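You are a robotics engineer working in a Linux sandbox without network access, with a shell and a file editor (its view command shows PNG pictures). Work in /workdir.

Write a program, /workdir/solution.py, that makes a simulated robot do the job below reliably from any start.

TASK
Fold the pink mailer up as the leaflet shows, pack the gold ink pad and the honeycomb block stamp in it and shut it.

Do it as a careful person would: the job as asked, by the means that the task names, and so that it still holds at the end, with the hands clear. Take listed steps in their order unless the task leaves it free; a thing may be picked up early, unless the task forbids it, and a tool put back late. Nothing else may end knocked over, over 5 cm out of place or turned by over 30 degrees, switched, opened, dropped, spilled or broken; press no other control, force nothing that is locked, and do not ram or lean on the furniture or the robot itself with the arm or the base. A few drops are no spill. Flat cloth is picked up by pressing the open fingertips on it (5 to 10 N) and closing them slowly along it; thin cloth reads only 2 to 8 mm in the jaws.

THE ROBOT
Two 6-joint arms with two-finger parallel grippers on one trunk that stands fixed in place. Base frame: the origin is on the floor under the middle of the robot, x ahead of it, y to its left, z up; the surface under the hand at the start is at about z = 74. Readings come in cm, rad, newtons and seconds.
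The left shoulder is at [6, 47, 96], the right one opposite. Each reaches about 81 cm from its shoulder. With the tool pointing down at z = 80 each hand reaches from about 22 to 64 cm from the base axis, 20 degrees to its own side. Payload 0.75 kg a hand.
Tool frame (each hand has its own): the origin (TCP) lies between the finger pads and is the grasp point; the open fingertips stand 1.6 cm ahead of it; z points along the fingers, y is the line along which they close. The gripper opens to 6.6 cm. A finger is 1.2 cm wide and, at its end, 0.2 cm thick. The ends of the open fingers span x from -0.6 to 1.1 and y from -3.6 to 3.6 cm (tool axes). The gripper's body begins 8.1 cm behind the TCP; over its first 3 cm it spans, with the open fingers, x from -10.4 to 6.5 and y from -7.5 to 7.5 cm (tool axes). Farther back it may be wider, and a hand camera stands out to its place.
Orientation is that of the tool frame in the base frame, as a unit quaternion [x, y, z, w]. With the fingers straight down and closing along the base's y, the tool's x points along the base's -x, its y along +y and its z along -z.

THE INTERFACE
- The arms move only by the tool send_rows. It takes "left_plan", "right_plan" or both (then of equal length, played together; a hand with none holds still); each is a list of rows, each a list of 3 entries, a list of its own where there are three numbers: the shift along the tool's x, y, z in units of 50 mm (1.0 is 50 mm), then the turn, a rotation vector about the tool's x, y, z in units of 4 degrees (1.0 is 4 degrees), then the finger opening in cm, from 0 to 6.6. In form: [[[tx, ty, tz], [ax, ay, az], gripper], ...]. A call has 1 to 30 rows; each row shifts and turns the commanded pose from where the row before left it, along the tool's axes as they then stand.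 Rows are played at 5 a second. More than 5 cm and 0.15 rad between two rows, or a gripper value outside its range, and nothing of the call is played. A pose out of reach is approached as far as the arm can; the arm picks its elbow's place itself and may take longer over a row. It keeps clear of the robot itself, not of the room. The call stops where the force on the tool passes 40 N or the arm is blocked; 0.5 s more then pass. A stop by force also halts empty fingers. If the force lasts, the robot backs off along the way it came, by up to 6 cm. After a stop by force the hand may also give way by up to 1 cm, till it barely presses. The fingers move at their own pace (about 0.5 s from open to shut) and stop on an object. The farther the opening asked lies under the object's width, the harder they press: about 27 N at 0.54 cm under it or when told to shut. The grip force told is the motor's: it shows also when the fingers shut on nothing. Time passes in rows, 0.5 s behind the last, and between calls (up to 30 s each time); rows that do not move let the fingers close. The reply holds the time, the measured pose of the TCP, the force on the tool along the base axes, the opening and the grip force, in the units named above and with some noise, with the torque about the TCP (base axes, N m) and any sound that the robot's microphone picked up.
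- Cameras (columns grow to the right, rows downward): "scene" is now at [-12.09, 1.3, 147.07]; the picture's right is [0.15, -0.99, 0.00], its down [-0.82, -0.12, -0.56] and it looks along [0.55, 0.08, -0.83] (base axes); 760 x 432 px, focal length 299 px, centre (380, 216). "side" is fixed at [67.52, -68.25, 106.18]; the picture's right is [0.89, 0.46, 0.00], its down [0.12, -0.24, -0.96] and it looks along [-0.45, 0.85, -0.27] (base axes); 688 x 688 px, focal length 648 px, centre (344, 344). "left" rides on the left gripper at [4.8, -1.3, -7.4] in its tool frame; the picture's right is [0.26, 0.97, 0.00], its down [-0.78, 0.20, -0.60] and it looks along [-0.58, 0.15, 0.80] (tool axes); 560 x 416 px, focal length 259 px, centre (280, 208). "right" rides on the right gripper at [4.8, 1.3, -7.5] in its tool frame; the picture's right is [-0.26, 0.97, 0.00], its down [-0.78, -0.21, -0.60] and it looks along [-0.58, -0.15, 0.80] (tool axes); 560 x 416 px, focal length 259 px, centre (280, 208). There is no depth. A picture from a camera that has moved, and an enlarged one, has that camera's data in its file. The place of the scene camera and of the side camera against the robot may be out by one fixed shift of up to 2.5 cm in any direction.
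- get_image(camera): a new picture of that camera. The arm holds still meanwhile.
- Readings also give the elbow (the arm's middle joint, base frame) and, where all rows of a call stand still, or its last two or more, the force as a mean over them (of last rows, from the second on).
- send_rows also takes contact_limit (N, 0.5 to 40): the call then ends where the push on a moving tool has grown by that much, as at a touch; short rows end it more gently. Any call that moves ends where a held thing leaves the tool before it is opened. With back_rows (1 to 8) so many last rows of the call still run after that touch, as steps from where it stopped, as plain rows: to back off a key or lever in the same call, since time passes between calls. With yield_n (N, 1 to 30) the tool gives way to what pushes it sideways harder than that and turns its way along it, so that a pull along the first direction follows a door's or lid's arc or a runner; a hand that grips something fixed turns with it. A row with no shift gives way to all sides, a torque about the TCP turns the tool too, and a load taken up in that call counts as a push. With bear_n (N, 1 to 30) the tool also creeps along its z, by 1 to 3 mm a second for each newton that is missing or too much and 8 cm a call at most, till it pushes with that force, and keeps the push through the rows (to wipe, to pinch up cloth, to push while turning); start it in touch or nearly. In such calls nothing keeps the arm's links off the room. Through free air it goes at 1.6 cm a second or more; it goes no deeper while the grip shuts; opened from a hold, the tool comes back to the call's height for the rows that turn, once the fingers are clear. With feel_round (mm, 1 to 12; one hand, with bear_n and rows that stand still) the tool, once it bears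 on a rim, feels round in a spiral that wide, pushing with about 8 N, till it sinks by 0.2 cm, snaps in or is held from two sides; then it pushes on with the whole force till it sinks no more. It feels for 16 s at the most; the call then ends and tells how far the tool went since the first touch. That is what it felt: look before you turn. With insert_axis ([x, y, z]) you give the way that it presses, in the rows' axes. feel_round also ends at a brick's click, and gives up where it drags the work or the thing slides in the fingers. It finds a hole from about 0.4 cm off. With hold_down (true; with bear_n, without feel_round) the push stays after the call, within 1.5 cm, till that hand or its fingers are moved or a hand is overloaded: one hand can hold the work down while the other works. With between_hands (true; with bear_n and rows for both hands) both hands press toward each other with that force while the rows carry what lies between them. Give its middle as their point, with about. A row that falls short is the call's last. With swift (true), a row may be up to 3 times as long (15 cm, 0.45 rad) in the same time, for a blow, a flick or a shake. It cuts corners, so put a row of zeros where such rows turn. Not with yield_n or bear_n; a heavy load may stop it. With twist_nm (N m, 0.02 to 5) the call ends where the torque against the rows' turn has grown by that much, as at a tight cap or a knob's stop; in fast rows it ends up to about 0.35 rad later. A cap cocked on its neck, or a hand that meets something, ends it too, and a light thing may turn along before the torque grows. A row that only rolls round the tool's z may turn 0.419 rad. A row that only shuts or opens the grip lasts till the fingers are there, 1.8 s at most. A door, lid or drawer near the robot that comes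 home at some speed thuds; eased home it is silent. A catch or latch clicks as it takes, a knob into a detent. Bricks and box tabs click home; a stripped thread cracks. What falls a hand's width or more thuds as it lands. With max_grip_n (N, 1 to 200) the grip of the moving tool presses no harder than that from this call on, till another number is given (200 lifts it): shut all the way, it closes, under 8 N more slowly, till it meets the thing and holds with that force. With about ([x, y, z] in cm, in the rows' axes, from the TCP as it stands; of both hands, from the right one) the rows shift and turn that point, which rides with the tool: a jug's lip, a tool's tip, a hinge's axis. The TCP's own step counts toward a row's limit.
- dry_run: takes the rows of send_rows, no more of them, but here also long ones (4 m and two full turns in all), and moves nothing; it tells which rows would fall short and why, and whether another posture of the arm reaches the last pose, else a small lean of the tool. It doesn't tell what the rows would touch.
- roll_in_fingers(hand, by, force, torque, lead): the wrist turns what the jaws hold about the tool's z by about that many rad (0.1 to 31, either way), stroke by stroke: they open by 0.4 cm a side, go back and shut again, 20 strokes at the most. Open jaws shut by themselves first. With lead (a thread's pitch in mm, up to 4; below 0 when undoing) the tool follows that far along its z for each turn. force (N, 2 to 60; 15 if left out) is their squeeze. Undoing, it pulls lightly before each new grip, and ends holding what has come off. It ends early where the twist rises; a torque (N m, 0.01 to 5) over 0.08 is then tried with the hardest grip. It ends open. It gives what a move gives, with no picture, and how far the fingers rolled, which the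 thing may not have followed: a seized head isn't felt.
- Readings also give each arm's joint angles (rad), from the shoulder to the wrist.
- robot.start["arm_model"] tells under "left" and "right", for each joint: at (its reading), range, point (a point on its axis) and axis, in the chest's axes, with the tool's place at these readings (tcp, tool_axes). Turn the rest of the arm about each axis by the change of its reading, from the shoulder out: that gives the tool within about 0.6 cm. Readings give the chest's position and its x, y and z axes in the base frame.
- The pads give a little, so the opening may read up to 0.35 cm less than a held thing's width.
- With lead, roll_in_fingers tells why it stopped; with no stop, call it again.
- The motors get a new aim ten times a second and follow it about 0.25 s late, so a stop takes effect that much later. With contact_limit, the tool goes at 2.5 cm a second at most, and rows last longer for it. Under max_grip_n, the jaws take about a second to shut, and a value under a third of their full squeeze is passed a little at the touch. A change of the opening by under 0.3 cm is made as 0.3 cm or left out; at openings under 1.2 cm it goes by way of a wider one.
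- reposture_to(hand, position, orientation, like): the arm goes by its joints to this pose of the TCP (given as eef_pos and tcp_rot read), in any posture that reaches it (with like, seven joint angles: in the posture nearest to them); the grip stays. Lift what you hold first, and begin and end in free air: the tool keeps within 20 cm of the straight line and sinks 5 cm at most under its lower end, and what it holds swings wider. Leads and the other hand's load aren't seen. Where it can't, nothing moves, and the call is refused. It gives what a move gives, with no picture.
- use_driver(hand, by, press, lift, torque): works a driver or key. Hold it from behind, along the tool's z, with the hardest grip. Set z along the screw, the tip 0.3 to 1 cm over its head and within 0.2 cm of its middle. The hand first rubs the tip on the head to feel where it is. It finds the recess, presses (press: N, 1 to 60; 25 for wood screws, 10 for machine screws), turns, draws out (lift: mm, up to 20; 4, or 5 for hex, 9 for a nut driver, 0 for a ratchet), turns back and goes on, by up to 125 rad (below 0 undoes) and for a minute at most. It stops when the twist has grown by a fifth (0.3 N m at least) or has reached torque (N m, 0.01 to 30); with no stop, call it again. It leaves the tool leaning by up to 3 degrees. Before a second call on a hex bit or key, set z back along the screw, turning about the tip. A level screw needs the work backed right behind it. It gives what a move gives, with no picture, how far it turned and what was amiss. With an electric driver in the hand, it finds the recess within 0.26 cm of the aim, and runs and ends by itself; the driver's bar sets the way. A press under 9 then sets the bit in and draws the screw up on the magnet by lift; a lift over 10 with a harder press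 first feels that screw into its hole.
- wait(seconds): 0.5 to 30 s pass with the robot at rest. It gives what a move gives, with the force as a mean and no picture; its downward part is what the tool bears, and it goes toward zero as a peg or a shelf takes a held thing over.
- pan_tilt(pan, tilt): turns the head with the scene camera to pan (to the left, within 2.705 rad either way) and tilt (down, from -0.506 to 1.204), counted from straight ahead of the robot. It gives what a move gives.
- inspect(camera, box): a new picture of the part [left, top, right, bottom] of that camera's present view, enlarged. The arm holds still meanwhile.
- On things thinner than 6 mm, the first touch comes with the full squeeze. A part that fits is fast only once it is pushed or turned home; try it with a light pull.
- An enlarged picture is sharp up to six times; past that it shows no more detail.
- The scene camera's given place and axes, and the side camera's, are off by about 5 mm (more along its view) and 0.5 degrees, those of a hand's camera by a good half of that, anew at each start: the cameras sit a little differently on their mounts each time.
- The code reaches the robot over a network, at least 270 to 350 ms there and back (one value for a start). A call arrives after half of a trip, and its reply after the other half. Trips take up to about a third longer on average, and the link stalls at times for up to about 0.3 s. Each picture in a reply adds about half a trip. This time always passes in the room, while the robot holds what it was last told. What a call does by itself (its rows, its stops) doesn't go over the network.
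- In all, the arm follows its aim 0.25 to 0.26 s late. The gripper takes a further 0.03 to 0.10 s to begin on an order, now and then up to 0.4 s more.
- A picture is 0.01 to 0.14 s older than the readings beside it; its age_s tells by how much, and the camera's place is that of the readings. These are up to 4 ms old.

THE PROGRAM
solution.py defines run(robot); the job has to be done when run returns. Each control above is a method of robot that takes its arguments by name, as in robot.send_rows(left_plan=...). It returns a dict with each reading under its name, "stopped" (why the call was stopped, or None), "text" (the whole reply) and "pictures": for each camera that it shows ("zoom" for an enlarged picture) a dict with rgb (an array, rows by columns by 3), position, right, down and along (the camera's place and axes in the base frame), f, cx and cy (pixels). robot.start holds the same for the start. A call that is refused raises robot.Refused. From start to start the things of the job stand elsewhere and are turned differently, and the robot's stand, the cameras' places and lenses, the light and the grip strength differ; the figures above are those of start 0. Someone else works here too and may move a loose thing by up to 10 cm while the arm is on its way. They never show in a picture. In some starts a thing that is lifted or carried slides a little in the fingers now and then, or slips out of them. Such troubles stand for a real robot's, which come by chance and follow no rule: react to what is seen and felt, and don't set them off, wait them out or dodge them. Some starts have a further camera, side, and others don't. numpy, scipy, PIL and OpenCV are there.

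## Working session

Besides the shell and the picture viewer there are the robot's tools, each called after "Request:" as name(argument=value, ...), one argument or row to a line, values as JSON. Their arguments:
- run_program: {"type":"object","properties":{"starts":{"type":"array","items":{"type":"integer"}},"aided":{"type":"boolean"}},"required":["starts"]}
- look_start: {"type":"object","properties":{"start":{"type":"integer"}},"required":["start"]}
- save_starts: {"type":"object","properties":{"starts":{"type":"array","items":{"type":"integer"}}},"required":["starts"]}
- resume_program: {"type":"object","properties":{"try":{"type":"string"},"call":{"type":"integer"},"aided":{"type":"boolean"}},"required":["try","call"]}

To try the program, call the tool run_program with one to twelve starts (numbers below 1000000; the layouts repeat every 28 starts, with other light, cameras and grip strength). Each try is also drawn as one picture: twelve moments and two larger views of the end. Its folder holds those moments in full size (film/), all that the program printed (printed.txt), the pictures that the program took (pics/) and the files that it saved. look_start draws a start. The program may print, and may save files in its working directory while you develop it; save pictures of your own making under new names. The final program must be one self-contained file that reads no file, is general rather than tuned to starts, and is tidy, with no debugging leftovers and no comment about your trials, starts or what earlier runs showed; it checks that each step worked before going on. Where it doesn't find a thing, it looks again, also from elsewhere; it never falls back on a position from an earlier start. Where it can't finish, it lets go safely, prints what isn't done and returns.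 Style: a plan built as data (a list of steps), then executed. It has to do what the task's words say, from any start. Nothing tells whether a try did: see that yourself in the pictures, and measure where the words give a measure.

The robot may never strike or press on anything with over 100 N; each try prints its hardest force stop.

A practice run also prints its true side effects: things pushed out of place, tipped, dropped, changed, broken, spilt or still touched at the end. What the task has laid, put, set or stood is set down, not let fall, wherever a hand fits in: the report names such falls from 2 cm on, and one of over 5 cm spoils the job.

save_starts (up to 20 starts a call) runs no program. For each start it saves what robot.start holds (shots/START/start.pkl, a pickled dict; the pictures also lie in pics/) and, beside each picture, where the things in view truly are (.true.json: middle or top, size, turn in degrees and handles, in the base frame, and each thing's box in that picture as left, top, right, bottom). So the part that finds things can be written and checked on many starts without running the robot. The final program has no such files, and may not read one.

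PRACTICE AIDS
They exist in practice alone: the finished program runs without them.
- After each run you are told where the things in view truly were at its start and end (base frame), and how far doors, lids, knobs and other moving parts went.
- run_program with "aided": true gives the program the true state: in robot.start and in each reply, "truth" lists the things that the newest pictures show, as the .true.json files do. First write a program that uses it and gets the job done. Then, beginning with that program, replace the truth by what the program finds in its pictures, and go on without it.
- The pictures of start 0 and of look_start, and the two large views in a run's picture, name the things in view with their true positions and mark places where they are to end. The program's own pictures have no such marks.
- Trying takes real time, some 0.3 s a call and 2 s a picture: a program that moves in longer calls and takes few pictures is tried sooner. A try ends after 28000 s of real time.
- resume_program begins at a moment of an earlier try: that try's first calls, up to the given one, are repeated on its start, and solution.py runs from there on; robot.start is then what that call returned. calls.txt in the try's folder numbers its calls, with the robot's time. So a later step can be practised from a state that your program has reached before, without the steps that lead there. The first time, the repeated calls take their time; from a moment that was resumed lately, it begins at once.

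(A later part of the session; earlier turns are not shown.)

```bash
cd /workdir/dev; for s in 0 1 2 4 5 6; do echo "== $s"; ./s.sh 072_start$s; done
```

```text
== 0
0 calibrate arms and cameras !the left hand cannot reach [29 30 89] NOT | 46 calibrate arms and cameras !the left hand cannot reach [29 31 89] NOT | 92 calibrate arms and cameras !the left hand cannot reach [29 31 89] NOT
== 1
0 calibrate arms and cameras | 94 move pad | 133 move stamp !the honeycomb block stamp is not where it was NOT | 149 move stamp !the honeycomb block stamp is not where it was NOT | 165 move stamp !the honeycomb block stamp is not where it was NOT | 181 move stamp !the honeycomb block stamp is not where it was NOT
== 2
0 calibrate arms and cameras | 94 move pad | 133 move stamp | 139 slide 27 [27.8 0.8 -94.9] NOT | 167 slide 27 [27.3 0.5 -92.3] | 187 lift back wall B=42 Rbe=21 | 238 slide 39 [36.5 -0.2 -86.8] NOT | 263 slide 39 [38.2 -0.1 -87] | 282 crease back wall B=63 Rbe=3 | 303 slide 41 [40.5 0 -89.5] | 324 lift front wall F=49 Rfe=25 | 360 crease front wall F=78 Rfe=0 | 381 fold right back ear in Rbe=75 | 400 fold right front ear in Rfe=76 | 419 fold left back ear in Lbe=73 | 438 fold left front ear in Lfe=81 | 457 stand long walls up B=60 F=78 | 480 raise right side Rout=45 Rtop=13 | 512 roll right side Rout=90 Rtop=81 Rin=99 B=87 F=87 [538] heard: click, click | 553 fold left ears further in Lfe=90 Lbe=85 | 576 raise left side Lout=45 Ltop=13 | 625 roll left side Lout=90 Ltop=81 Lin=99 B=87 F=91 [649] heard: click, click | 664 pack pad !the gold ink pad has turned in the hand NOT | 712 pack pad !the gold ink pad has turned in the hand NOT | 760 pack pad !the gold ink pad has turned in the hand NOT | 808 pack pad !the gold ink pad has turned in the hand NOT
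== 4
0 calibrate arms and cameras | 94 move pad | 100 move stamp | 139 slide 27 [27.4 0.3 -87.9] | 163 lift back wall B=42 Rbe=18 | 199 slide 39 [36.5 -0.3 -84.2] NOT | 225 slide 39 [38.2 0 -84.4] NOT | 244 slide 39 [38.5 0.4 -85] NOT | 263 crease back wall B=64 Rbe=3 | 284 slide 41 [40.4 0 -88] | 305 lift front wall F=48 Rfe=24 | 341 crease front wall F=76 Rfe=0 | 362 fold right back ear in Rbe=73 | 381 fold right front ear in Rfe=78 | 400 fold left back ear in Lbe=75 | 419 fold left front ear in Lfe=78 | 438 stand long walls up B=60 F=76 | 461 raise right side Rout=50 | 493 roll right side Rout=45 Rtop=83 Rin=22 B=66 F=76 MIS Rtop 83/34 Rin 22/75 Lfe 76/62 Rbe 85/73 [513] stopped in row 5 (right hand): the held thing left the tool; the comman NOT | 572 roll right side Rout=40 Rtop=88 Rin=22 B=66 F=76 MIS Rtop 88/9 Rin 22/59 Rbe 87/73 NOT | 675 roll right side Rout=35 Rtop=63 Rin=7 B=63 F=69 MIS Rtop 63/9 Rin 7/60 !the long walls do not stand upright NOT
== 5
0 calibrate arms and cameras | 94 move pad | 100 move stamp | 139 slide 27 [26.4 2.5 -100.4] NOT | 166 slide 27 [26.9 0.9 -93.1] NOT | 188 slide 27 [27 0.4 -91.3] | 208 lift back wall B=42 Rbe=12 | 244 slide 39 [35.9 -0.5 -87.2] NOT | 270 slide 39 [38.4 -0.2 -87.2] | 291 crease back wall B=62 Rbe=0 | 312 slide 41 [40.3 -0.2 -90.2] | 333 lift front wall F=48 Rfe=22 | 369 crease front wall F=76 Rfe=0 | 390 fold right back ear in Rbe=73 | 409 fold right front ear in Rfe=76 | 428 fold left back ear in Lbe=75 | 447 fold left front ear in Lfe=78 | 466 stand long walls up B=63 F=76 | 489 raise right side Rout=46 | 521 roll right side Rout=90 Rtop=81 Rin=99 B=87 F=87 MIS Rfe 76/89 [549] heard: click, click | 564 fold left ears further in Lfe=84 Lbe=85 MIS Rfe 76/89 | 587 raise left side Lout=45 Ltop=7 MIS Rfe 76/89 | 636 roll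 left side Lout=90 Ltop=81 Lin=99 B=88 F=88 MIS Rfe 76/89 [656] heard: click, click | 671 pack pad MIS Rfe 76/89 !the gold ink pad has turned in the hand NOT | 721 pack pad MIS Rfe 76/89 !the gold ink pad has turned in the hand NOT | 769 pack pad MIS Rfe 76/89 !the gold ink pad has turned in the hand NOT | 817 pack pad MIS Rfe 76/89 !the gold ink pad has turned in the hand NOT
== 6
0 calibrate arms and cameras | 94 move pad | 133 move stamp | 172 slide 27 [28 -1.2 -86.6] NOT | 194 slide 27 [27.1 -0.3 -88.7] | 214 lift back wall B=0 Rbe=34 [254] stopped in row 9 (right hand): the force on the tool passed its limit a NOT | 267 lift back wall B=0 Rbe=34 NOT | 288 lift back wall B=1 Rbe=48 [298] stopped in row 9 (right hand): the force on the tool passed its limit a NOT | 312 lift back wall B=1 Rbe=48 !left hand would fall short: row 5, 6, 7, 8, 9, 10, 11 (row 5: the arm would meet the robot NOT
```

```bash
cd /workdir/dev; ./s.sh 072_start1 133 150; ./s.sh 072_start2 664 712 | grep ITEM;  ./s.sh 072_start5 671 | grep "floor 9"; ./s.sh 072_start4 493 675; ./s.sh 072_start6 214 300
```

```text
LOOK 133 q0.31 [29.1 6.5 -91.1] err [0 0 -0]
STEP 133 move the honeycomb block stamp out of the way
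ITEM 134 honey q0.74 [32.7 -26.2 -56] floor 0.0 ('true', [33.1, -26.1, 74.9], -55.0, 0, True)
138 pick | | 29.4 6.6 74.1 -91 t0 r[32.4 4.2 9.9] e[-0.1 -0.2 -0.1] F[3 -5 1] w6.59
140 pick | | 29.4 6.6 74.1 -91 t0 r[32.5 4.3 9.9] e[-0.1 -0.2 -0.2] F[1 -4 -2] w6.59
ITEM 142 honey q0.69 [32.9 -26.2 -56] floor 0.0 ('true', [33.1, -26.1, 74.9], -55.0, 0, True)
Could not move the honeycomb block stamp out of the way: the honeycomb block stamp is not where it was
144 back_off | | 29.4 6.6 74.1 -91 t0 r[34 1.9 18.3] e[0 -0.3 -0.3] F[0 1 -4] w6.59
LOOK 149 q0.31 [29.1 6.5 -91.1] err [0 0 -0]
NOT DONE move the honeycomb block stamp out of the way
STEP 149 move the honeycomb block stamp out of the way
ITEM 150 honey q0.75 [32.7 -26.2 -56] floor 0.0 ('true', [33.1, -26.1, 74.9], -55.0, 0, True)
ITEM 665 gold q0.78 [35.6 36.6 -74] floor 0.0 ('true', [35.3, 37.0, 74.9], 106.0, 0, True)
ITEM 673 gold q0.78 [35.6 36.6 -74] floor 0.0 ('true', [35.3, 37.0, 74.9], 106.0, 0, True)
ITEM 679 gold q0.78 [35.7 36.7 -74] floor 0.0 ('true', [35.3, 37.0, 74.9], 106.0, 0, True)
ITEM 695 gold q0.34 [38.7 18.1 -161] floor 9.0 ('true', [36.5, 20.9, 84.1], 88.0, 1, True)
ITEM 704 gold q0.24 [35.8 17.8 -180] floor 9.3 ('true', [36.6, 20.3, 84.3], 90.0, 0, True)
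ITEM 752 gold q0.24 [36 17.8 -180] floor 9.1 ('true', [36.7, 20.4, 84.2], 90.0, 0, True)
ITEM 800 gold q0.26 [35.8 20.6 -90] floor 9.2 ('true', [36.7, 20.3, 84.2], 90.0, 1, True)
ITEM 848 gold q0.23 [36.2 17.7 -180] floor 9.3 ('true', [36.9, 20.3, 84.3], 90.0, 0, True)
LOOK 493 q0.40 [38.9 1.7 -90.6] err [0 0.1 -0.3] Rout=50 Rtop=0 Rin=0
STEP 493 roll the right side over and lock it
LOOK 496 q0.40 [38.9 1.7 -90.6] err [0 0.1 -0.7]
498 draw_walls_upright | Rbe=73 | 39.3 1.2 74.1 -91 t0 l[-7.5 1 13.2] e[0 0.1 0] F[-2 -5 3] w6.59
500 draw_walls_upright | | 39.3 1.2 74.1 -91 t0 l[-7.5 1 9.4] e[0.1 0.2 0.2] F[-2 -5 4] w6.59
502 draw_walls_upright | | 39.3 1.2 74.1 -91 t0 l[-7.5 0.9 8.1] e[0.1 0.2 0.1] F[-3 -5 4] w6.59
504 draw_walls_upright | Lbe=79 Rfe=80 F=85 B=92 Lfe=79 Rbe=88 | 39.3 1.2 74.1 -91 t0 l[-7.3 0.4 5.7] e[0.3 0.4 0.4] F[-3 -5 17] w0.83
LOOK 505 q0.15 [38.7 1.7 -91.3] err [-0.3 0.2 -1.1] B=90 F=91
509 curl_side | Rout=30 Rtop=15 Rin=14 | 39.4 1.2 74.1 -91 t0 r[20.2 -0.7 7.6] e[0.6 0 0.3] F[9 -7 6] w2.50
511 curl_side | Rfe=90 Rout=90 Rtop=32 Rin=76 Lfe=76 Rbe=90 Rwing=-4 | 39.4 1.2 74.1 -91 t0 r[7.7 -0.4 5] e[0.2 0.3 0.5] F[8 -4 4] w6.59
![513] stopped in row 5 (right hand): the held thing left the tool; the commanded pose is now the measured one
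515 press_tabs_home | Lbe=81 Rtop=30 Rin=132 | 39.5 1.5 74.1 -91 t0 r[8.4 -0.4 3] e[0.2 0.3 0.2] F[5 -3 6] w1.89
517 pinch | Rtop=42 Rin=129 Lfe=74 | 39.5 1.5 74.1 -91 t0 r[8.6 -0.5 3.1] e[-0.2 0.1 -0] F[-11 8 -3] w1.25
519 pinch | Rtop=49 Rin=125 | 39.4 1.5 74.1 -91 t0 r[8.7 -0.5 3.1] e[-0.2 0.1 0] F[-9 5 -2] w1.06
521 pinch | Rtop=54 Rin=124 | 39.4 1.5 74.1 -91 t0 r[8.6 -0.5 3] e[-0.2 0 -0.1] F[-11 8 -2] w1.02
523 pinch | Lbe=78 Rtop=58 Rin=122 | 39.3 1.4 74.1 -92 t0 r[8.9 -0.7 3] e[0 -0.1 -0.1] F[2 -2 7] w0.83
525 pinch | | 39.3 1.4 74.1 -92 t0 r[8.9 -0.8 2.9] e[0.1 -0.2 -0.2] F[5 -4 8] w0.80
527 pinch | Rtop=60 Rin=120 Lfe=73 | 39.3 1.4 74.1 -92 t0 r[9 -0.8 2.9] e[0.1 -0.2 -0.2] F[8 -5 7] w0.90
529 pinch | | 39.3 1.4 74.2 -92 t0 r[9.1 -0.8 2.8] e[0.3 -0.2 -0.3] F[13 -6 10] w1.15
531 pinch | | 39.3 1.4 74.1 -92 t0 r[8.8 -0.8 2.8] e[0 -0.2 0.3] F[-6 2 2] w0.83
533 pinch | | 39.3 1.4 74.1 -92 t0 r[8.9 -0.7 2.7] e[0 -0.1 0.2] F[-6 2 3] w0.90
535 press_tabs_home | | 39.3 1.4 74.1 -92 t0 r[8.8 -0.7 2.7] e[0 -0.1 0.2] F[-5 1 2] w0.93
537 pinch | Lbe=74 Lfe=70 | 39.2 1.1 74.1 -92 t0 r[9.1 -1.3 1.2] e[0.3 -0.6 -1] F[-10 5 10] w0.96
539 press_tabs_home | | 39.2 1.1 74.1 -92 t0 r[9.2 -1.2 1.2] e[0.3 -0.6 -1] F[-5 1 4] w0.90
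541 pinch | Lout=2 | 39.2 1.1 74.3 -92 t1 r[9.2 -1.3 1.5] e[0.3 -0.7 -1] F[6 -4 2] w0.80
543 pinch | Rtop=62 Rin=118 | 39.2 1.1 74.4 -92 t2 r[9.3 -1.2 1.7] e[0.4 -0.6 -0.8] F[8 -6 4] w0.83
545 pinch | Lbe=75 Lout=4 | 39.3 1.1 74.6 -92 t3 r[9.2 -1 2.1] e[0.4 -0.4 -0.4] F[12 -9 8] w0.93
547 pinch | Lbe=73 Lout=1 Rtop=60 Lfe=68 | 39.4 1.1 74.1 -91 t0 r[9.2 -0.9 1.1] e[0.3 -0.3 -0.8] F[-8 5 -5] w0.83
549 pinch | Rin=120 | 39.4 1.1 74.1 -91 t0 r[9.1 -0.9 1.2] e[0.2 -0.3 -0.7] F[-9 5 -5] w0.90
551 press_tabs_home | | 39.4 1.1 74.2 -91 t0 r[9.1 -0.9 1.2] e[0.3 -0.3 -0.6] F[-6 4 -4] w0.93
553 pinch | | 39.4 1.1 74.1 -91 t0 r[9.2 -0.9 0.9] e[0.3 -0.3 -0.6] F[-10 5 14] w0.96
555 press_tabs_home | | 39.4 1.1 74.1 -91 t0 r[9.2 -0.9 0.9] e[0.3 -0.3 -0.7] F[-2 0 5] w0.90
557 pinch | Rin=118 | 39.4 1.1 74.2 -91 t0 r[9.2 -1 1] e[0.4 -0.4 -0.9] F[6 -4 3] w0.80
559 pinch | Rtop=62 | 39.4 1.1 74.3 -92 t1 r[9.3 -1 1.1] e[0.5 -0.4 -0.8] F[8 -4 4] w0.86
561 pinch | Lout=3 | 39.5 1.1 74.5 -91 t3 r[9.2 -0.9 1.6] e[0.4 -0.2 -0.3] F[17 -10 11] w0.96
563 uncurl_side | Lout=1 Rout=88 Rtop=47 F=87 | 39.5 1.1 74.3 -91 t1 r[18.9 -0.9 13.4] e[0 -0.2 -0.2] F[0 -2 -4] w6.40
565 release_walls | Lbe=69 Rout=48 Rtop=35 F=76 Rin=76 B=67 Lfe=63 | 39.3 1.0 74.1 -90 t0 l[-7.2 -0.2 8.1] e[0 -0.2 -0.6] F[2 4 -7] w3.23
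LOOK 572 q0.37 [39 1.5 -90] err [0 0.2 -0.3] Rout=45 Rtop=83 Rin=22 B=66 F=76 MIS Rtop 83/34 Rin 22/75 Lfe 76/62 Rbe 85/73
NOT DONE roll the right side over and lock it
STEP 572 roll the right side over and lock it
LOOK 575 q0.37 [39.1 1.5 -90] err [0.1 0.2 -0.3] MIS Rin 22/75 Lfe 76/62 Rbe 85/73
577 draw_walls_upright | Rbe=73 | 39.3 1.0 74.1 -90 t0 l[-7.5 0.8 12.9] e[0.1 0.1 0] F[-3 -5 3] w6.59
579 draw_walls_upright | | 39.3 1.0 74.1 -90 t0 l[-7.5 0.6 8.9] e[0.1 0 0] F[-3 -4 4] w6.59
581 draw_walls_upright | Rfe=78 | 39.3 1.0 74.1 -90 t0 l[-7.5 0.5 8] e[0.1 -0.1 0.2] F[-2 -5 4] w6.59
583 draw_walls_upright | Lbe=73 F=83 lid=-1 B=92 Lfe=66 Rbe=88 | 39.4 0.9 74.1 -90 t0 l[-7.3 0.4 5.7] e[0.3 0.3 0.4] F[-3 -4 18] w0.83
LOOK 584 q0.44 [39.1 1.3 -89.7] err [0 0.1 -0] B=91 F=84
588 curl_side | Rout=42 | 39.4 0.9 74.2 -90 t0 r[15.3 -0.8 7.7] e[0.1 -0.1 -0] F[6 -5 1] w6.40
590 curl_side | Rfe=87 Rout=72 Rtop=36 Rin=80 | 39.4 0.9 74.2 -90 t0 r[7.8 -0.7 3.7] e[0.2 0 -0] F[7 -5 2] w6.14
592 press_tabs_home | Rfe=96 Rout=81 Rtop=0 F=86 Rin=118 | 39.4 0.9 74.1 -90 t0 r[7.5 -0.7 3.4] e[-0.6 0 0.6] F[-8 4 2] w5.18
594 pinch | Rfe=88 Rout=76 | 39.4 0.8 74.1 -90 t0 r[7.9 -0.6 3.4] e[-0.9 0 0.3] F[-13 8 0] w5.15
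596 pinch | Rout=74 | 39.4 0.8 74.1 -90 t0 r[8 -0.7 3.6] e[-0.8 -0.1 0.5] F[-13 7 -2] w5.15
598 pinch | Rout=73 | 39.4 0.8 74.1 -90 t0 r[8.1 -0.6 3.6] e[-0.7 0 0.5] F[-9 6 2] w5.15
600 pinch | Rout=70 Rtop=-1 | 39.4 0.8 74.1 -90 t0 r[8.2 -0.6 3.7] e[-0.6 0 0.6] F[-7 4 3] w5.18
602 pinch | Rout=67 | 39.4 0.8 74.1 -90 t0 r[8.3 -0.6 3.8] e[-0.5 0 0.7] F[-6 3 4] w5.15
604 pinch | Rfe=95 Rout=72 | 39.4 0.8 74.1 -90 t0 r[8.2 -0.6 3.6] e[-0.6 0 0.5] F[1 -2 10] w5.18
606 pinch | Rfe=103 Rout=76 Rtop=0 F=88 | 39.4 0.8 74.1 -90 t0 r[8 -0.6 3.5] e[-0.9 0 0.4] F[-2 0 6] w5.18
608 pinch | Rfe=110 Rout=80 F=91 | 39.4 0.7 74.1 -91 t0 r[7.9 -0.7 3.3] e[-0.9 -0.1 0.2] F[-2 0 5] w5.18
610 pinch | Rfe=112 Rout=81 Rtop=2 | 39.4 0.6 74.3 -90 t1 r[7.9 -0.7 3.5] e[-0.9 -0.1 0.4] F[3 -2 8] w5.18
612 pinch | Rfe=110 Rtop=5 Rin=115 | 39.5 0.6 74.4 -90 t1 r[8.2 -0.4 3.4] e[-0.6 0.2 0.3] F[5 -3 8] w5.31
614 pinch | Lbe=71 Rfe=88 Rout=74 Rtop=4 F=87 | 39.5 0.5 74.1 -90 t0 r[8.4 -0.3 3.3] e[-0.4 0.3 0.8] F[-7 3 3] w5.22
616 pinch | | 39.5 0.5 74.1 -90 t0 r[8.4 -0.3 3.3] e[-0.4 0.3 0.8] F[-7 5 4] w5.18
618 pinch | Rout=71 Rtop=1 | 39.5 0.5 74.1 -90 t0 r[8.3 -0.3 3.2] e[-0.5 0.3 0.7] F[-6 4 5] w5.12
620 pinch | Rout=69 Rin=117 | 39.5 0.5 74.1 -90 t0 r[8.4 -0.3 3.2] e[-0.4 0.3 0.7] F[-6 3 5] w5.09
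622 pinch | Rout=67 Rtop=0 | 39.5 0.5 74.1 -90 t0 r[8.5 -0.3 3.2] e[-0.3 0.3 0.7] F[-4 2 7] w5.06
624 press_tabs_home | Rtop=4 Rin=114 | 39.5 0.5 74.1 -90 t0 r[8.5 -0.2 3.3] e[-0.3 0.3 0.8] F[-4 2 4] w5.12
626 pinch | Rtop=7 Rin=111 | 39.5 0.5 74.1 -90 t0 r[8.5 -0.3 3.2] e[-0.3 0.3 0.9] F[-4 3 25] w5.15
628 press_tabs_home | Rtop=0 Rin=117 | 39.5 0.5 74.1 -90 t0 r[8.5 -0.3 3.2] e[-0.3 0.3 0.9] F[-1 0 19] w5.06
630 pinch | Rfe=110 Rout=71 F=89 | 39.5 0.5 74.1 -90 t0 r[8.3 -0.2 3] e[-0.5 0.4 0.5] F[2 -2 9] w5.09
632 pinch | Rfe=119 Rout=76 F=92 | 39.5 0.5 74.1 -90 t0 r[8.2 -0.3 2.9] e[-0.6 0.3 0.4] F[-3 2 6] w5.09
634 pinch | Rtop=3 Rin=115 | 39.5 0.5 74.3 -90 t1 r[8.3 -0.3 3] e[-0.5 0.3 0.5] F[5 -2 9] w5.18
636 pinch | Rtop=6 Rin=112 | 39.5 0.5 74.3 -90 t1 r[8.6 -0.1 2.9] e[-0.2 0.5 0.4] F[6 -3 9] w5.31
638 pinch | Rtop=8 Rin=110 | 39.5 0.5 74.2 -90 t1 r[8.9 0.1 2.9] e[0.1 0.7 0.4] F[9 -3 11] w5.38
640 pinch | Rfe=88 Rout=67 Rtop=11 F=89 Rin=107 | 39.5 0.5 74.1 -90 t0 r[9.2 0.2 2.7] e[0.3 0.8 0.8] F[-2 4 8] w5.28
642 pinch | Rtop=9 Rin=109 | 39.5 0.5 74.1 -90 t0 r[9.1 0.3 2.7] e[0.3 0.8 0.8] F[-2 4 8] w5.22
644 pinch | Rout=64 | 39.5 0.5 74.1 -90 t0 r[9.1 0.3 2.7] e[0.3 0.9 0.8] F[-3 4 4] w5.18
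646 pinch | Rout=62 Rtop=7 Rin=112 | 39.5 0.5 74.1 -90 t0 r[9.1 0.3 2.6] e[0.3 0.9 0.7] F[-2 5 6] w5.12
648 pinch | Rout=60 | 39.5 0.5 74.1 -90 t0 r[9.1 0.3 2.6] e[0.2 0.9 0.7] F[-3 6 6] w5.09
650 press_tabs_home | | 39.5 0.5 74.1 -90 t0 r[9 0.3 2.6] e[0.2 0.9 0.7] F[0 3 3] w5.12
652 pinch | Rtop=8 | 39.5 0.5 74.1 -90 t0 r[9.1 0.3 2.5] e[0.3 0.9 0.9] F[-4 6 25] w5.12
654 press_tabs_home | Rtop=5 | 39.5 0.5 74.1 -90 t0 r[9 0.3 2.5] e[0.2 0.9 0.9] F[-2 4 19] w5.06
656 pinch | Rfe=113 Rout=64 | 39.5 0.5 74.2 -90 t0 r[9 0.3 2.4] e[0.2 0.9 0.5] F[7 -2 10] w5.12
658 pinch | Rfe=132 Rout=66 Rtop=7 F=91 Rbe=95 | 39.5 0.5 74.3 -90 t1 r[9 0.4 2.4] e[0.2 1 0.5] F[7 -1 10] w5.18
660 pinch | Rfe=141 | 39.5 0.5 74.2 -90 t0 r[9.3 0.5 2.3] e[0.5 1 0.4] F[7 -1 10] w5.25
662 pinch | Rfe=145 Rout=69 Rtop=10 F=93 Rin=108 | 39.5 0.5 74.1 -90 t0 r[9.6 0.5 2.1] e[0.7 1.1 0.2] F[10 -2 9] w5.28
664 pinch | Rtop=14 Rin=103 | 39.5 0.5 74.1 -90 t0 r[10 0.4 1.8] e[1.1 1.1 -0.1] F[11 -3 10] w5.25
666 uncurl_side | Rtop=9 F=91 Rin=60 | 39.5 0.5 74.3 -90 t1 r[19 -0.9 13.2] e[0.2 -0.2 -0.4] F[0 -1 -4] w6.56
668 release_walls | Lbe=62 Rfe=84 Rout=38 F=76 B=67 Lfe=59 | 39.6 0.3 74.1 -89 t0 l[-7.9 -0.4 8.1] e[-0.1 -0.3 -0.6] F[2 5 -6] w3.68
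LOOK 675 q0.29 [39.3 0.8 -89.3] err [0.1 0.2 -0.5] Rout=40 Rtop=88 Rin=22 B=66 F=76 MIS Rtop 88/9 Rin 22/59 Rbe 87/73
NOT DONE roll the right side over and lock it
STEP 675 roll the right side over and lock it
LOOK 214 q0.28 [27.1 -0.3 -88.7] err [0 0 -0.2]
STEP 214 lift the back wall
LOOK 217 q0.20 [27.1 -0.3 -88.7] err [-0.1 0 -0.2]
219 hold | | 27.1 -0.3 74.1 -89 t0 l[-0.4 -3.9 -0] e[-0.4 -0.1 -0.4] F[1 1 22] w6.51
LOOK 220 q0.23 [27.1 -0.4 -88.7] err [0 0 -0.2]
224 pry | | 27.1 -0.3 74.1 -89 t0 r[12.8 8.7 0.3] e[0 0.1 0.2] F[8 -7 8] w5.01
226 pry | | 27.1 -0.3 74.1 -89 t0 r[12.5 8.8 0.3] e[1.6 0.2 0.2] F[21 -16 21] w5.19
228 pry | Rbe=2 | 27.1 -0.3 74.1 -89 t0 r[11.8 8.9 0.5] e[0.9 0.3 -0.7] F[5 0 -6] w5.04
230 pry | Rbe=32 | 27.1 -0.2 74.1 -88 t0 r[10.8 9.3 3.5] e[1.5 0.7 -0.6] F[11 -4 1] w5.13
232 pry | Rbe=12 | 27.1 -0.2 74.1 -87 t0 r[14 8.6 4] e[0 0 -0.3] F[-5 5 -3] w4.98
LOOK 235 q0.23 [27.1 -0.2 -86.9] err [0 0 -0.1] Rbe=12
239 pry | | 27.1 -0.2 74.1 -87 t0 r[12.8 8.9 0.4] e[0 0.3 0.3] F[7 -8 7] w5.01
241 pry | | 27.1 -0.2 74.1 -87 t0 r[12.1 9.1 0.3] e[1.1 0.6 0.2] F[14 -11 9] w5.10
243 pry | Rbe=17 | 27.1 -0.2 74.1 -87 t0 r[11.5 9 0.8] e[0.6 0.4 -0.4] F[2 1 -5] w5.01
245 pry | Rbe=50 | 27.1 -0.2 74.1 -87 t0 r[9.7 8.8 3.7] e[0.5 0.3 -0.4] F[1 0 -4] w5.01
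247 pry | Rbe=23 | 27.1 -0.2 74.1 -87 t0 r[14.1 8.6 4.1] e[0.1 0 -0.3] F[-5 6 -3] w4.98
LOOK 250 q0.24 [27.1 -0.2 -86.9] err [0 0 -0.1] Rbe=22
![254] stopped in row 9 (right hand): the force on the tool passed its limit at 40 N (the readings are from after the stop); the commanded pose is now the measured one
256 lift_wall | Rbe=26 | 27.1 -0.2 74.1 -87 t0 r[9.7 10.3 1.7] e[0.3 0 0] F[4 -6 3] w4.50
258 lift_wall | Rbe=39 | 27.1 -0.2 74.2 -87 t0 r[7.7 11.1 1.7] e[1.1 0.8 0] F[12 -7 9] w4.50
260 lift_wall | Rbe=49 | 26.9 -0.1 74.1 -85 t0 r[8.5 1 3.7] e[0.1 -1.7 -0.7] F[-3 6 -6] w4.50
262 lift_wall | Rbe=35 | 26.9 -0.1 74.1 -85 t0 r[15.7 9.4 3.5] e[0.1 -0.2 -0.5] F[-3 5 -6] w4.50
LOOK 267 q0.28 [26.9 -0.1 -85.1] err [0 0 -0] B=0 Rbe=34
NOT DONE lift the back wall
STEP 267 lift the back wall
LOOK 270 q0.20 [26.9 -0.1 -85.1] err [0 0 -0.1]
272 hold | | 26.9 -0.1 74.1 -85 t0 l[-0.6 -4 -0] e[-0.6 -0.2 -0.4] F[-6 -1 23] w6.48
LOOK 273 q0.24 [26.9 -0.1 -85.1] err [0 0 -0.1]
277 lift_wall | | 27.0 0.0 74.1 -84 t0 r[10.1 10.6 1.7] e[0.7 0.2 -0] F[9 -6 10] w4.50
279 lift_wall | | 27.0 0.0 74.1 -84 t0 r[8.3 11.5 1.7] e[1.7 1.1 -0] F[15 -8 11] w4.50
281 lift_wall | Rbe=51 | 27.0 0.0 74.1 -84 t0 r[8.5 1.1 3.6] e[0.2 -1.6 -0.7] F[-3 6 -6] w4.50
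283 lift_wall | Rbe=35 | 27.0 0.0 74.1 -84 t0 r[15.8 9.4 3.8] e[0.1 -0.2 -0.2] F[-3 6 -5] w4.50
LOOK 288 q0.30 [26.9 0.3 -83.6] err [0 0 -0.1] B=0 Rbe=34
NOT DONE lift the back wall
STEP 288 lift the back wall
LOOK 291 q0.21 [26.9 0.3 -83.6] err [0 0 -0.1]
293 hold | | 26.9 0.4 74.1 -84 t0 l[-0.6 -4 -0] e[-0.6 -0.2 -0.4] F[-4 0 24] w6.45
LOOK 294 q0.25 [26.9 0.3 -83.6] err [0 0 -0.2]
![298] stopped in row 9 (right hand): the force on the tool passed its limit at 40 N (the readings are from after the stop); the commanded pose is now the measured one
300 lift_wall | Rbe=44 | 25.7 1.2 74.1 -71 t0 r[11 12 2.4] e[1.6 1.6 0.7] F[9 -4 8] w4.50
```

```bash
cd /workdir/dev; for a in "2 480 540" "4 461 493" "5 489 551" "2 576 650" "5 587 657"; do set -- $a; echo "== $a"; ./s.sh 072_start$1 $2 $3 | grep -E "pry|raise_side|curl|press_tabs|pinch|draw.*B=" | sed -E 's/\| [0-9.]+ [-0-9.]+ [0-9.]+ -[0-9]+ t0//; s/ F\[.*//; s/(Rwing|Lwing|lid|Lfe|Lbe|Rbe|Rfe)=-?[0-9]+ //g' | grep -v "| [rl]\[" | tr '\n' ';'; echo; done; for s in 2 4 5; do ./s.sh 072_start$s 1 | grep lift_wall | cut -c1-120 | sed -E 's/\| [0-9.]+ [-0-9.]+ [0-9.]+ -[0-9]+ t0//' | awk 'NR%4==1||NR%4==2'; done
```

```text
== 2 480 540
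490 pry |  r[20.1 -0.1 0.4] e[-0.3 -0.1 0.3];492 pry |  r[19.4 0.1 0.3] e[0.9 0.2 0.2];494 pry | Rout=2  r[19.4 0.1 0.7] e[0.8 0.2 -0.5];496 pry | Rout=30 Rtop=26 Rin=16  r[14.2 0 9.3] e[0.3 0 -0.4];498 pry | Rout=9 Rtop=10 Rin=4  r[21.6 -0.3 9] e[0 -0.3 -0.4];503 raise_side |  r[17.5 0.1 2.6] e[-0.4 0.1 0.2];505 raise_side | Rout=94 Rtop=20 Rin=10 F=73  r[4.8 0.1 10.3] e[0.2 0.1 -0.1];507 raise_side | Rout=46 Rtop=11 Rin=5  r[19.1 -0.2 14.2] e[0 -0.2 -0.4];523 draw_walls_upright | B=90 F=88  l[-7 0.3 5.7] e[0.2 0.2 0.4];528 curl_side | Rout=23 Rtop=21 Rin=12  r[21.8 -0.7 4.8] e[0.2 0 0];530 curl_side | Rout=90 Rtop=89 Rin=14  r[7.4 -0.4 4.7] e[-0.1 0.3 0.2];532 press_tabs_home | Rtop=98 Rin=61  r[8.2 0 3.3] e[0 0.7 0.5];534 pinch | Rtop=74 Rin=98  r[8.6 -0.1 3.4] e[-0.2 0.5 0.3];536 pinch | Rtop=72 Rin=108  r[8.8 -0.1 3.4] e[0 0.5 0.2];538 pinch | Rtop=80 Rin=100  r[8.9 -0.3 3.3] e[0 0.3 0.2];540 pinch |  r[8.8 -0.3 3.4] e[0 0.3 0.3];
== 4 461 493
471 pry |  r[20.2 -0.3 0.5] e[-0.2 -0.3 0.4];473 pry |  r[19.5 0 0.5] e[1 0 0.4];475 pry | Rout=2  r[19.5 0 0.9] e[0.9 0 -0.3];477 pry | Rout=38 Rtop=14 Rin=12  r[14.2 -0.2 9.4] e[0.3 -0.2 -0.3];479 pry | Rout=14 Rtop=3 Rin=2  r[21.7 -0.3 9.4] e[0.1 -0.3 -0.1];484 raise_side |  r[17.7 -0.2 2.8] e[-0.2 -0.2 0.4];486 raise_side | Rout=96 Rtop=13 F=73 Rin=10  r[5 -0.2 10.5] e[0.4 -0.2 0.1];488 raise_side | Rout=47 Rtop=4 Rin=3  r[19.2 -0.3 14.4] e[0.1 -0.2 -0.2];
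== 5 489 551
499 pry |  r[20.2 -0.2 0.4] e[-0.1 -0.2 0.3];501 pry |  r[19.4 0.1 0.4] e[0.9 0.1 0.3];503 pry | Rout=2  r[19.4 0 0.7] e[0.9 0.1 -0.5];505 pry | Rout=42 Rtop=10 Rin=9  r[14.3 -0.3 9.3] e[0.3 -0.3 -0.3];507 pry | Rout=15 Rtop=0 Rin=0  r[21.6 -0.6 9.2] e[0 -0.6 -0.3];512 raise_side |  r[17.5 -0.2 2.6] e[-0.3 -0.2 0.2];514 raise_side | B=61 Rout=96 Rtop=11 Rin=8 F=70  r[5.1 0.1 10.5] e[0.5 0.1 0];516 raise_side | Rout=47 Rtop=1 Rin=1  r[19.2 -0.4 14.2] e[0.1 -0.4 -0.4];532 draw_walls_upright | B=90 F=84  l[-7.3 0.5 5.7] e[0.3 0.4 0.5];537 curl_side | Rout=36  r[22 -0.8 5.7] e[0.9 -0.1 0];539 curl_side | Rout=90 Rtop=92 Rin=14  r[7.4 -0.6 5.1] e[-0.1 0.1 0.6];541 press_tabs_home | Rin=72  r[7 -1.1 3.3] e[-1.2 -0.4 0.5];543 pinch | Rtop=70 Rin=110  r[7.5 -1.3 3.5] e[-1.3 -0.7 0.4];545 pinch |  r[7.7 -1.3 3.4] e[-1.1 -0.8 0.3];547 pinch | Rtop=77 Rin=104 F=85  r[8 -1.3 3.5] e[-0.8 -0.7 0.4];549 pinch | Rtop=80 Rin=101  r[8.1 -1.3 3.4] e[-0.7 -0.7 0.3];551 pinch |  r[8.1 -1.2 3.4] e[-0.7 -0.6 0.3];
== 2 576 650
586 pry |  l[-20.2 -0.3 0.4] e[0.1 -0.3 0.3];588 pry |  l[-20.1 -0.2 0.4] e[-1.6 -0.2 0.3];590 pry | Lout=2  l[-19.3 -0.2 0.8] e[-0.8 -0.1 -0.4];592 pry | Lout=0 Ltop=9  l[-13.8 -0.4 9.5] e[0.1 -0.4 -0.2];594 pry |  l[-21.6 -0.3 9.3] e[0 -0.3 -0.2];599 pry |  l[-20.2 -0.2 0.4] e[0.2 -0.2 0.3];601 pry |  l[-20.1 -0.1 0.4] e[-1.6 -0.1 0.3];603 pry | Ltop=12  l[-19.2 0 0.9] e[-0.7 0 -0.3];605 pry | Lout=29 Lin=12 Ltop=31  l[-14.3 -0.2 9.3] e[-0.3 -0.2 -0.4];607 pry | Lout=8 Lin=1 Ltop=12  l[-21.7 -0.4 9.1] e[-0.1 -0.4 -0.4];612 raise_side |  l[-17.6 0 2.4] e[0.2 0 0];614 raise_side | Lout=90 Lin=9 Ltop=28  l[-5 -0.1 10.4] e[-0.4 -0.1 -0.1];616 raise_side | Lin=2 Ltop=14  l[-19.2 -0.3 14.2] e[-0.1 -0.3 -0.4];635 curl_side | Lout=44  l[-19.8 -1.1 7.2] e[0 -0.3 -0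];637 curl_side | Lout=90 Lin=11 Ltop=94  l[-7.7 -0.5 4.7] e[-0.2 0.2 0.3];639 press_tabs_home | Lin=60 Ltop=99  l[-8.2 -0.5 3.2] e[0 0.2 0.4];641 pinch | Lin=91 Ltop=78  l[-8.5 -0.6 3.3] e[0.3 0 0.2];643 pinch | Lin=105 Ltop=70  l[-8.6 -0.5 3.4] e[0.2 0.1 0.3];645 pinch | Lin=112 Ltop=67  l[-8.7 -0.5 3.4] e[0.2 0.1 0.3];647 pinch | Lin=103 Ltop=77  l[-8.8 -0.6 3.3] e[0 0 0.2];649 pinch | Lin=100 Ltop=81  l[-8.8 -0.6 3.3] e[0.1 0 0.2];
== 5 587 657
597 pry |  l[-20.3 0.2 0.4] e[0.1 0.2 0.3];599 pry |  l[-19.4 0.5 0.4] e[-0.9 0.5 0.3];601 pry | Lout=2  l[-19.4 0.4 0.9] e[-0.8 0.4 -0.4];603 pry | Ltop=5 Lout=0  l[-13.9 -0.2 9.5] e[0 -0.2 -0.2];605 pry | Lin=-2  l[-21.8 -0.2 9.3] e[-0.1 -0.2 -0.1];610 pry |  l[-20.3 0.3 0.5] e[0.1 0.3 0.4];612 pry |  l[-19.4 0.5 0.4] e[-0.9 0.5 0.3];614 pry | Lin=0 Ltop=8  l[-19.3 0.5 1] e[-0.8 0.5 -0.3];616 pry | Lin=10 Ltop=21 Lout=36  l[-14.1 0 9.5] e[-0.2 0 -0.1];618 pry | Lin=0 Ltop=7 Lout=12  l[-21.7 -0.1 9.3] e[-0.1 -0.1 -0.2];623 raise_side |  l[-17.7 0.3 2.6] e[0.2 0.3 0.2];625 raise_side | Lin=10 Ltop=23 Lout=90  l[-5.2 0.3 10.2] e[-0.5 0.3 -0.2];627 raise_side | Lin=1 Ltop=9  l[-19.3 -0.1 14.4] e[-0.2 -0.1 -0.2];646 curl_side |  l[-20 -0.6 7.3] e[-0.2 0 0];648 curl_side | Lin=11 Ltop=94 Lout=90  l[-7.8 -0.1 4.8] e[-0.2 0.6 0.3];650 press_tabs_home | Lin=60 Ltop=99  l[-8.3 -0.1 3.2] e[-0.1 0.6 0.4];652 pinch | Lin=102 Ltop=72  l[-8.6 -0.1 3.4] e[0.2 0.5 0.3];654 pinch | Lin=108  l[-8.8 -0.1 3.4] e[0.1 0.5 0.3];656 pinch | Lin=100 Ltop=80  l[-8.9 -0.3 3.3] e[-0.1 0.3 0.2];
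227 lift_wall | Rbe=29  r[9.3 10.4 1.8] e[-0.1 0.1 0.1] F[4 -5 4] w4.48
229 lift_wall | Rbe=45  r[7.4 10.9 1.8] e[0.8 0.5 0] F[14 -8 9] w4.51
349 lift_wall | Rfe=31  r[9.2 -10.1 2] e[-0.2 0.2 0.2] F[4 -2 3] w4.45
351 lift_wall | Rfe=45 F=2  r[7.4 -9.7 1.7] e[0.8 0.6 -0] F[13 -6 5] w4.51
188 lift_wall | Rbe=28  r[9.4 10.2 1.9] e[0 -0.1 0.2] F[5 -6 4] w4.51
190 lift_wall | Rbe=44  r[7.6 10.8 1.9] e[1 0.5 0.1] F[16 -11 11] w4.54
330 lift_wall | Rfe=29  r[9.3 -10.4 1.9] e[-0.1 -0.1 0.1] F[5 -4 4] w4.48
332 lift_wall | Rfe=45 F=3  r[7.4 -10.1 1.8] e[0.8 0.2 0.1] F[18 -8 12] w4.51
233 lift_wall | Rbe=27  r[9.5 10.4 1.8] e[0.1 0 0.1] F[5 -4 2] w4.52
235 lift_wall | Rbe=41 B=2  r[7.4 10.7 1.7] e[0.8 0.4 -0] F[12 -9 8] w4.54
358 lift_wall | Rfe=29  r[9.4 -10.2 1.9] e[0 0 0.1] F[3 -3 3] w4.50
360 lift_wall | F=4 Rfe=44  r[7.3 -9.9 1.7] e[0.7 0.4 -0] F[16 -7 14] w4.52
```

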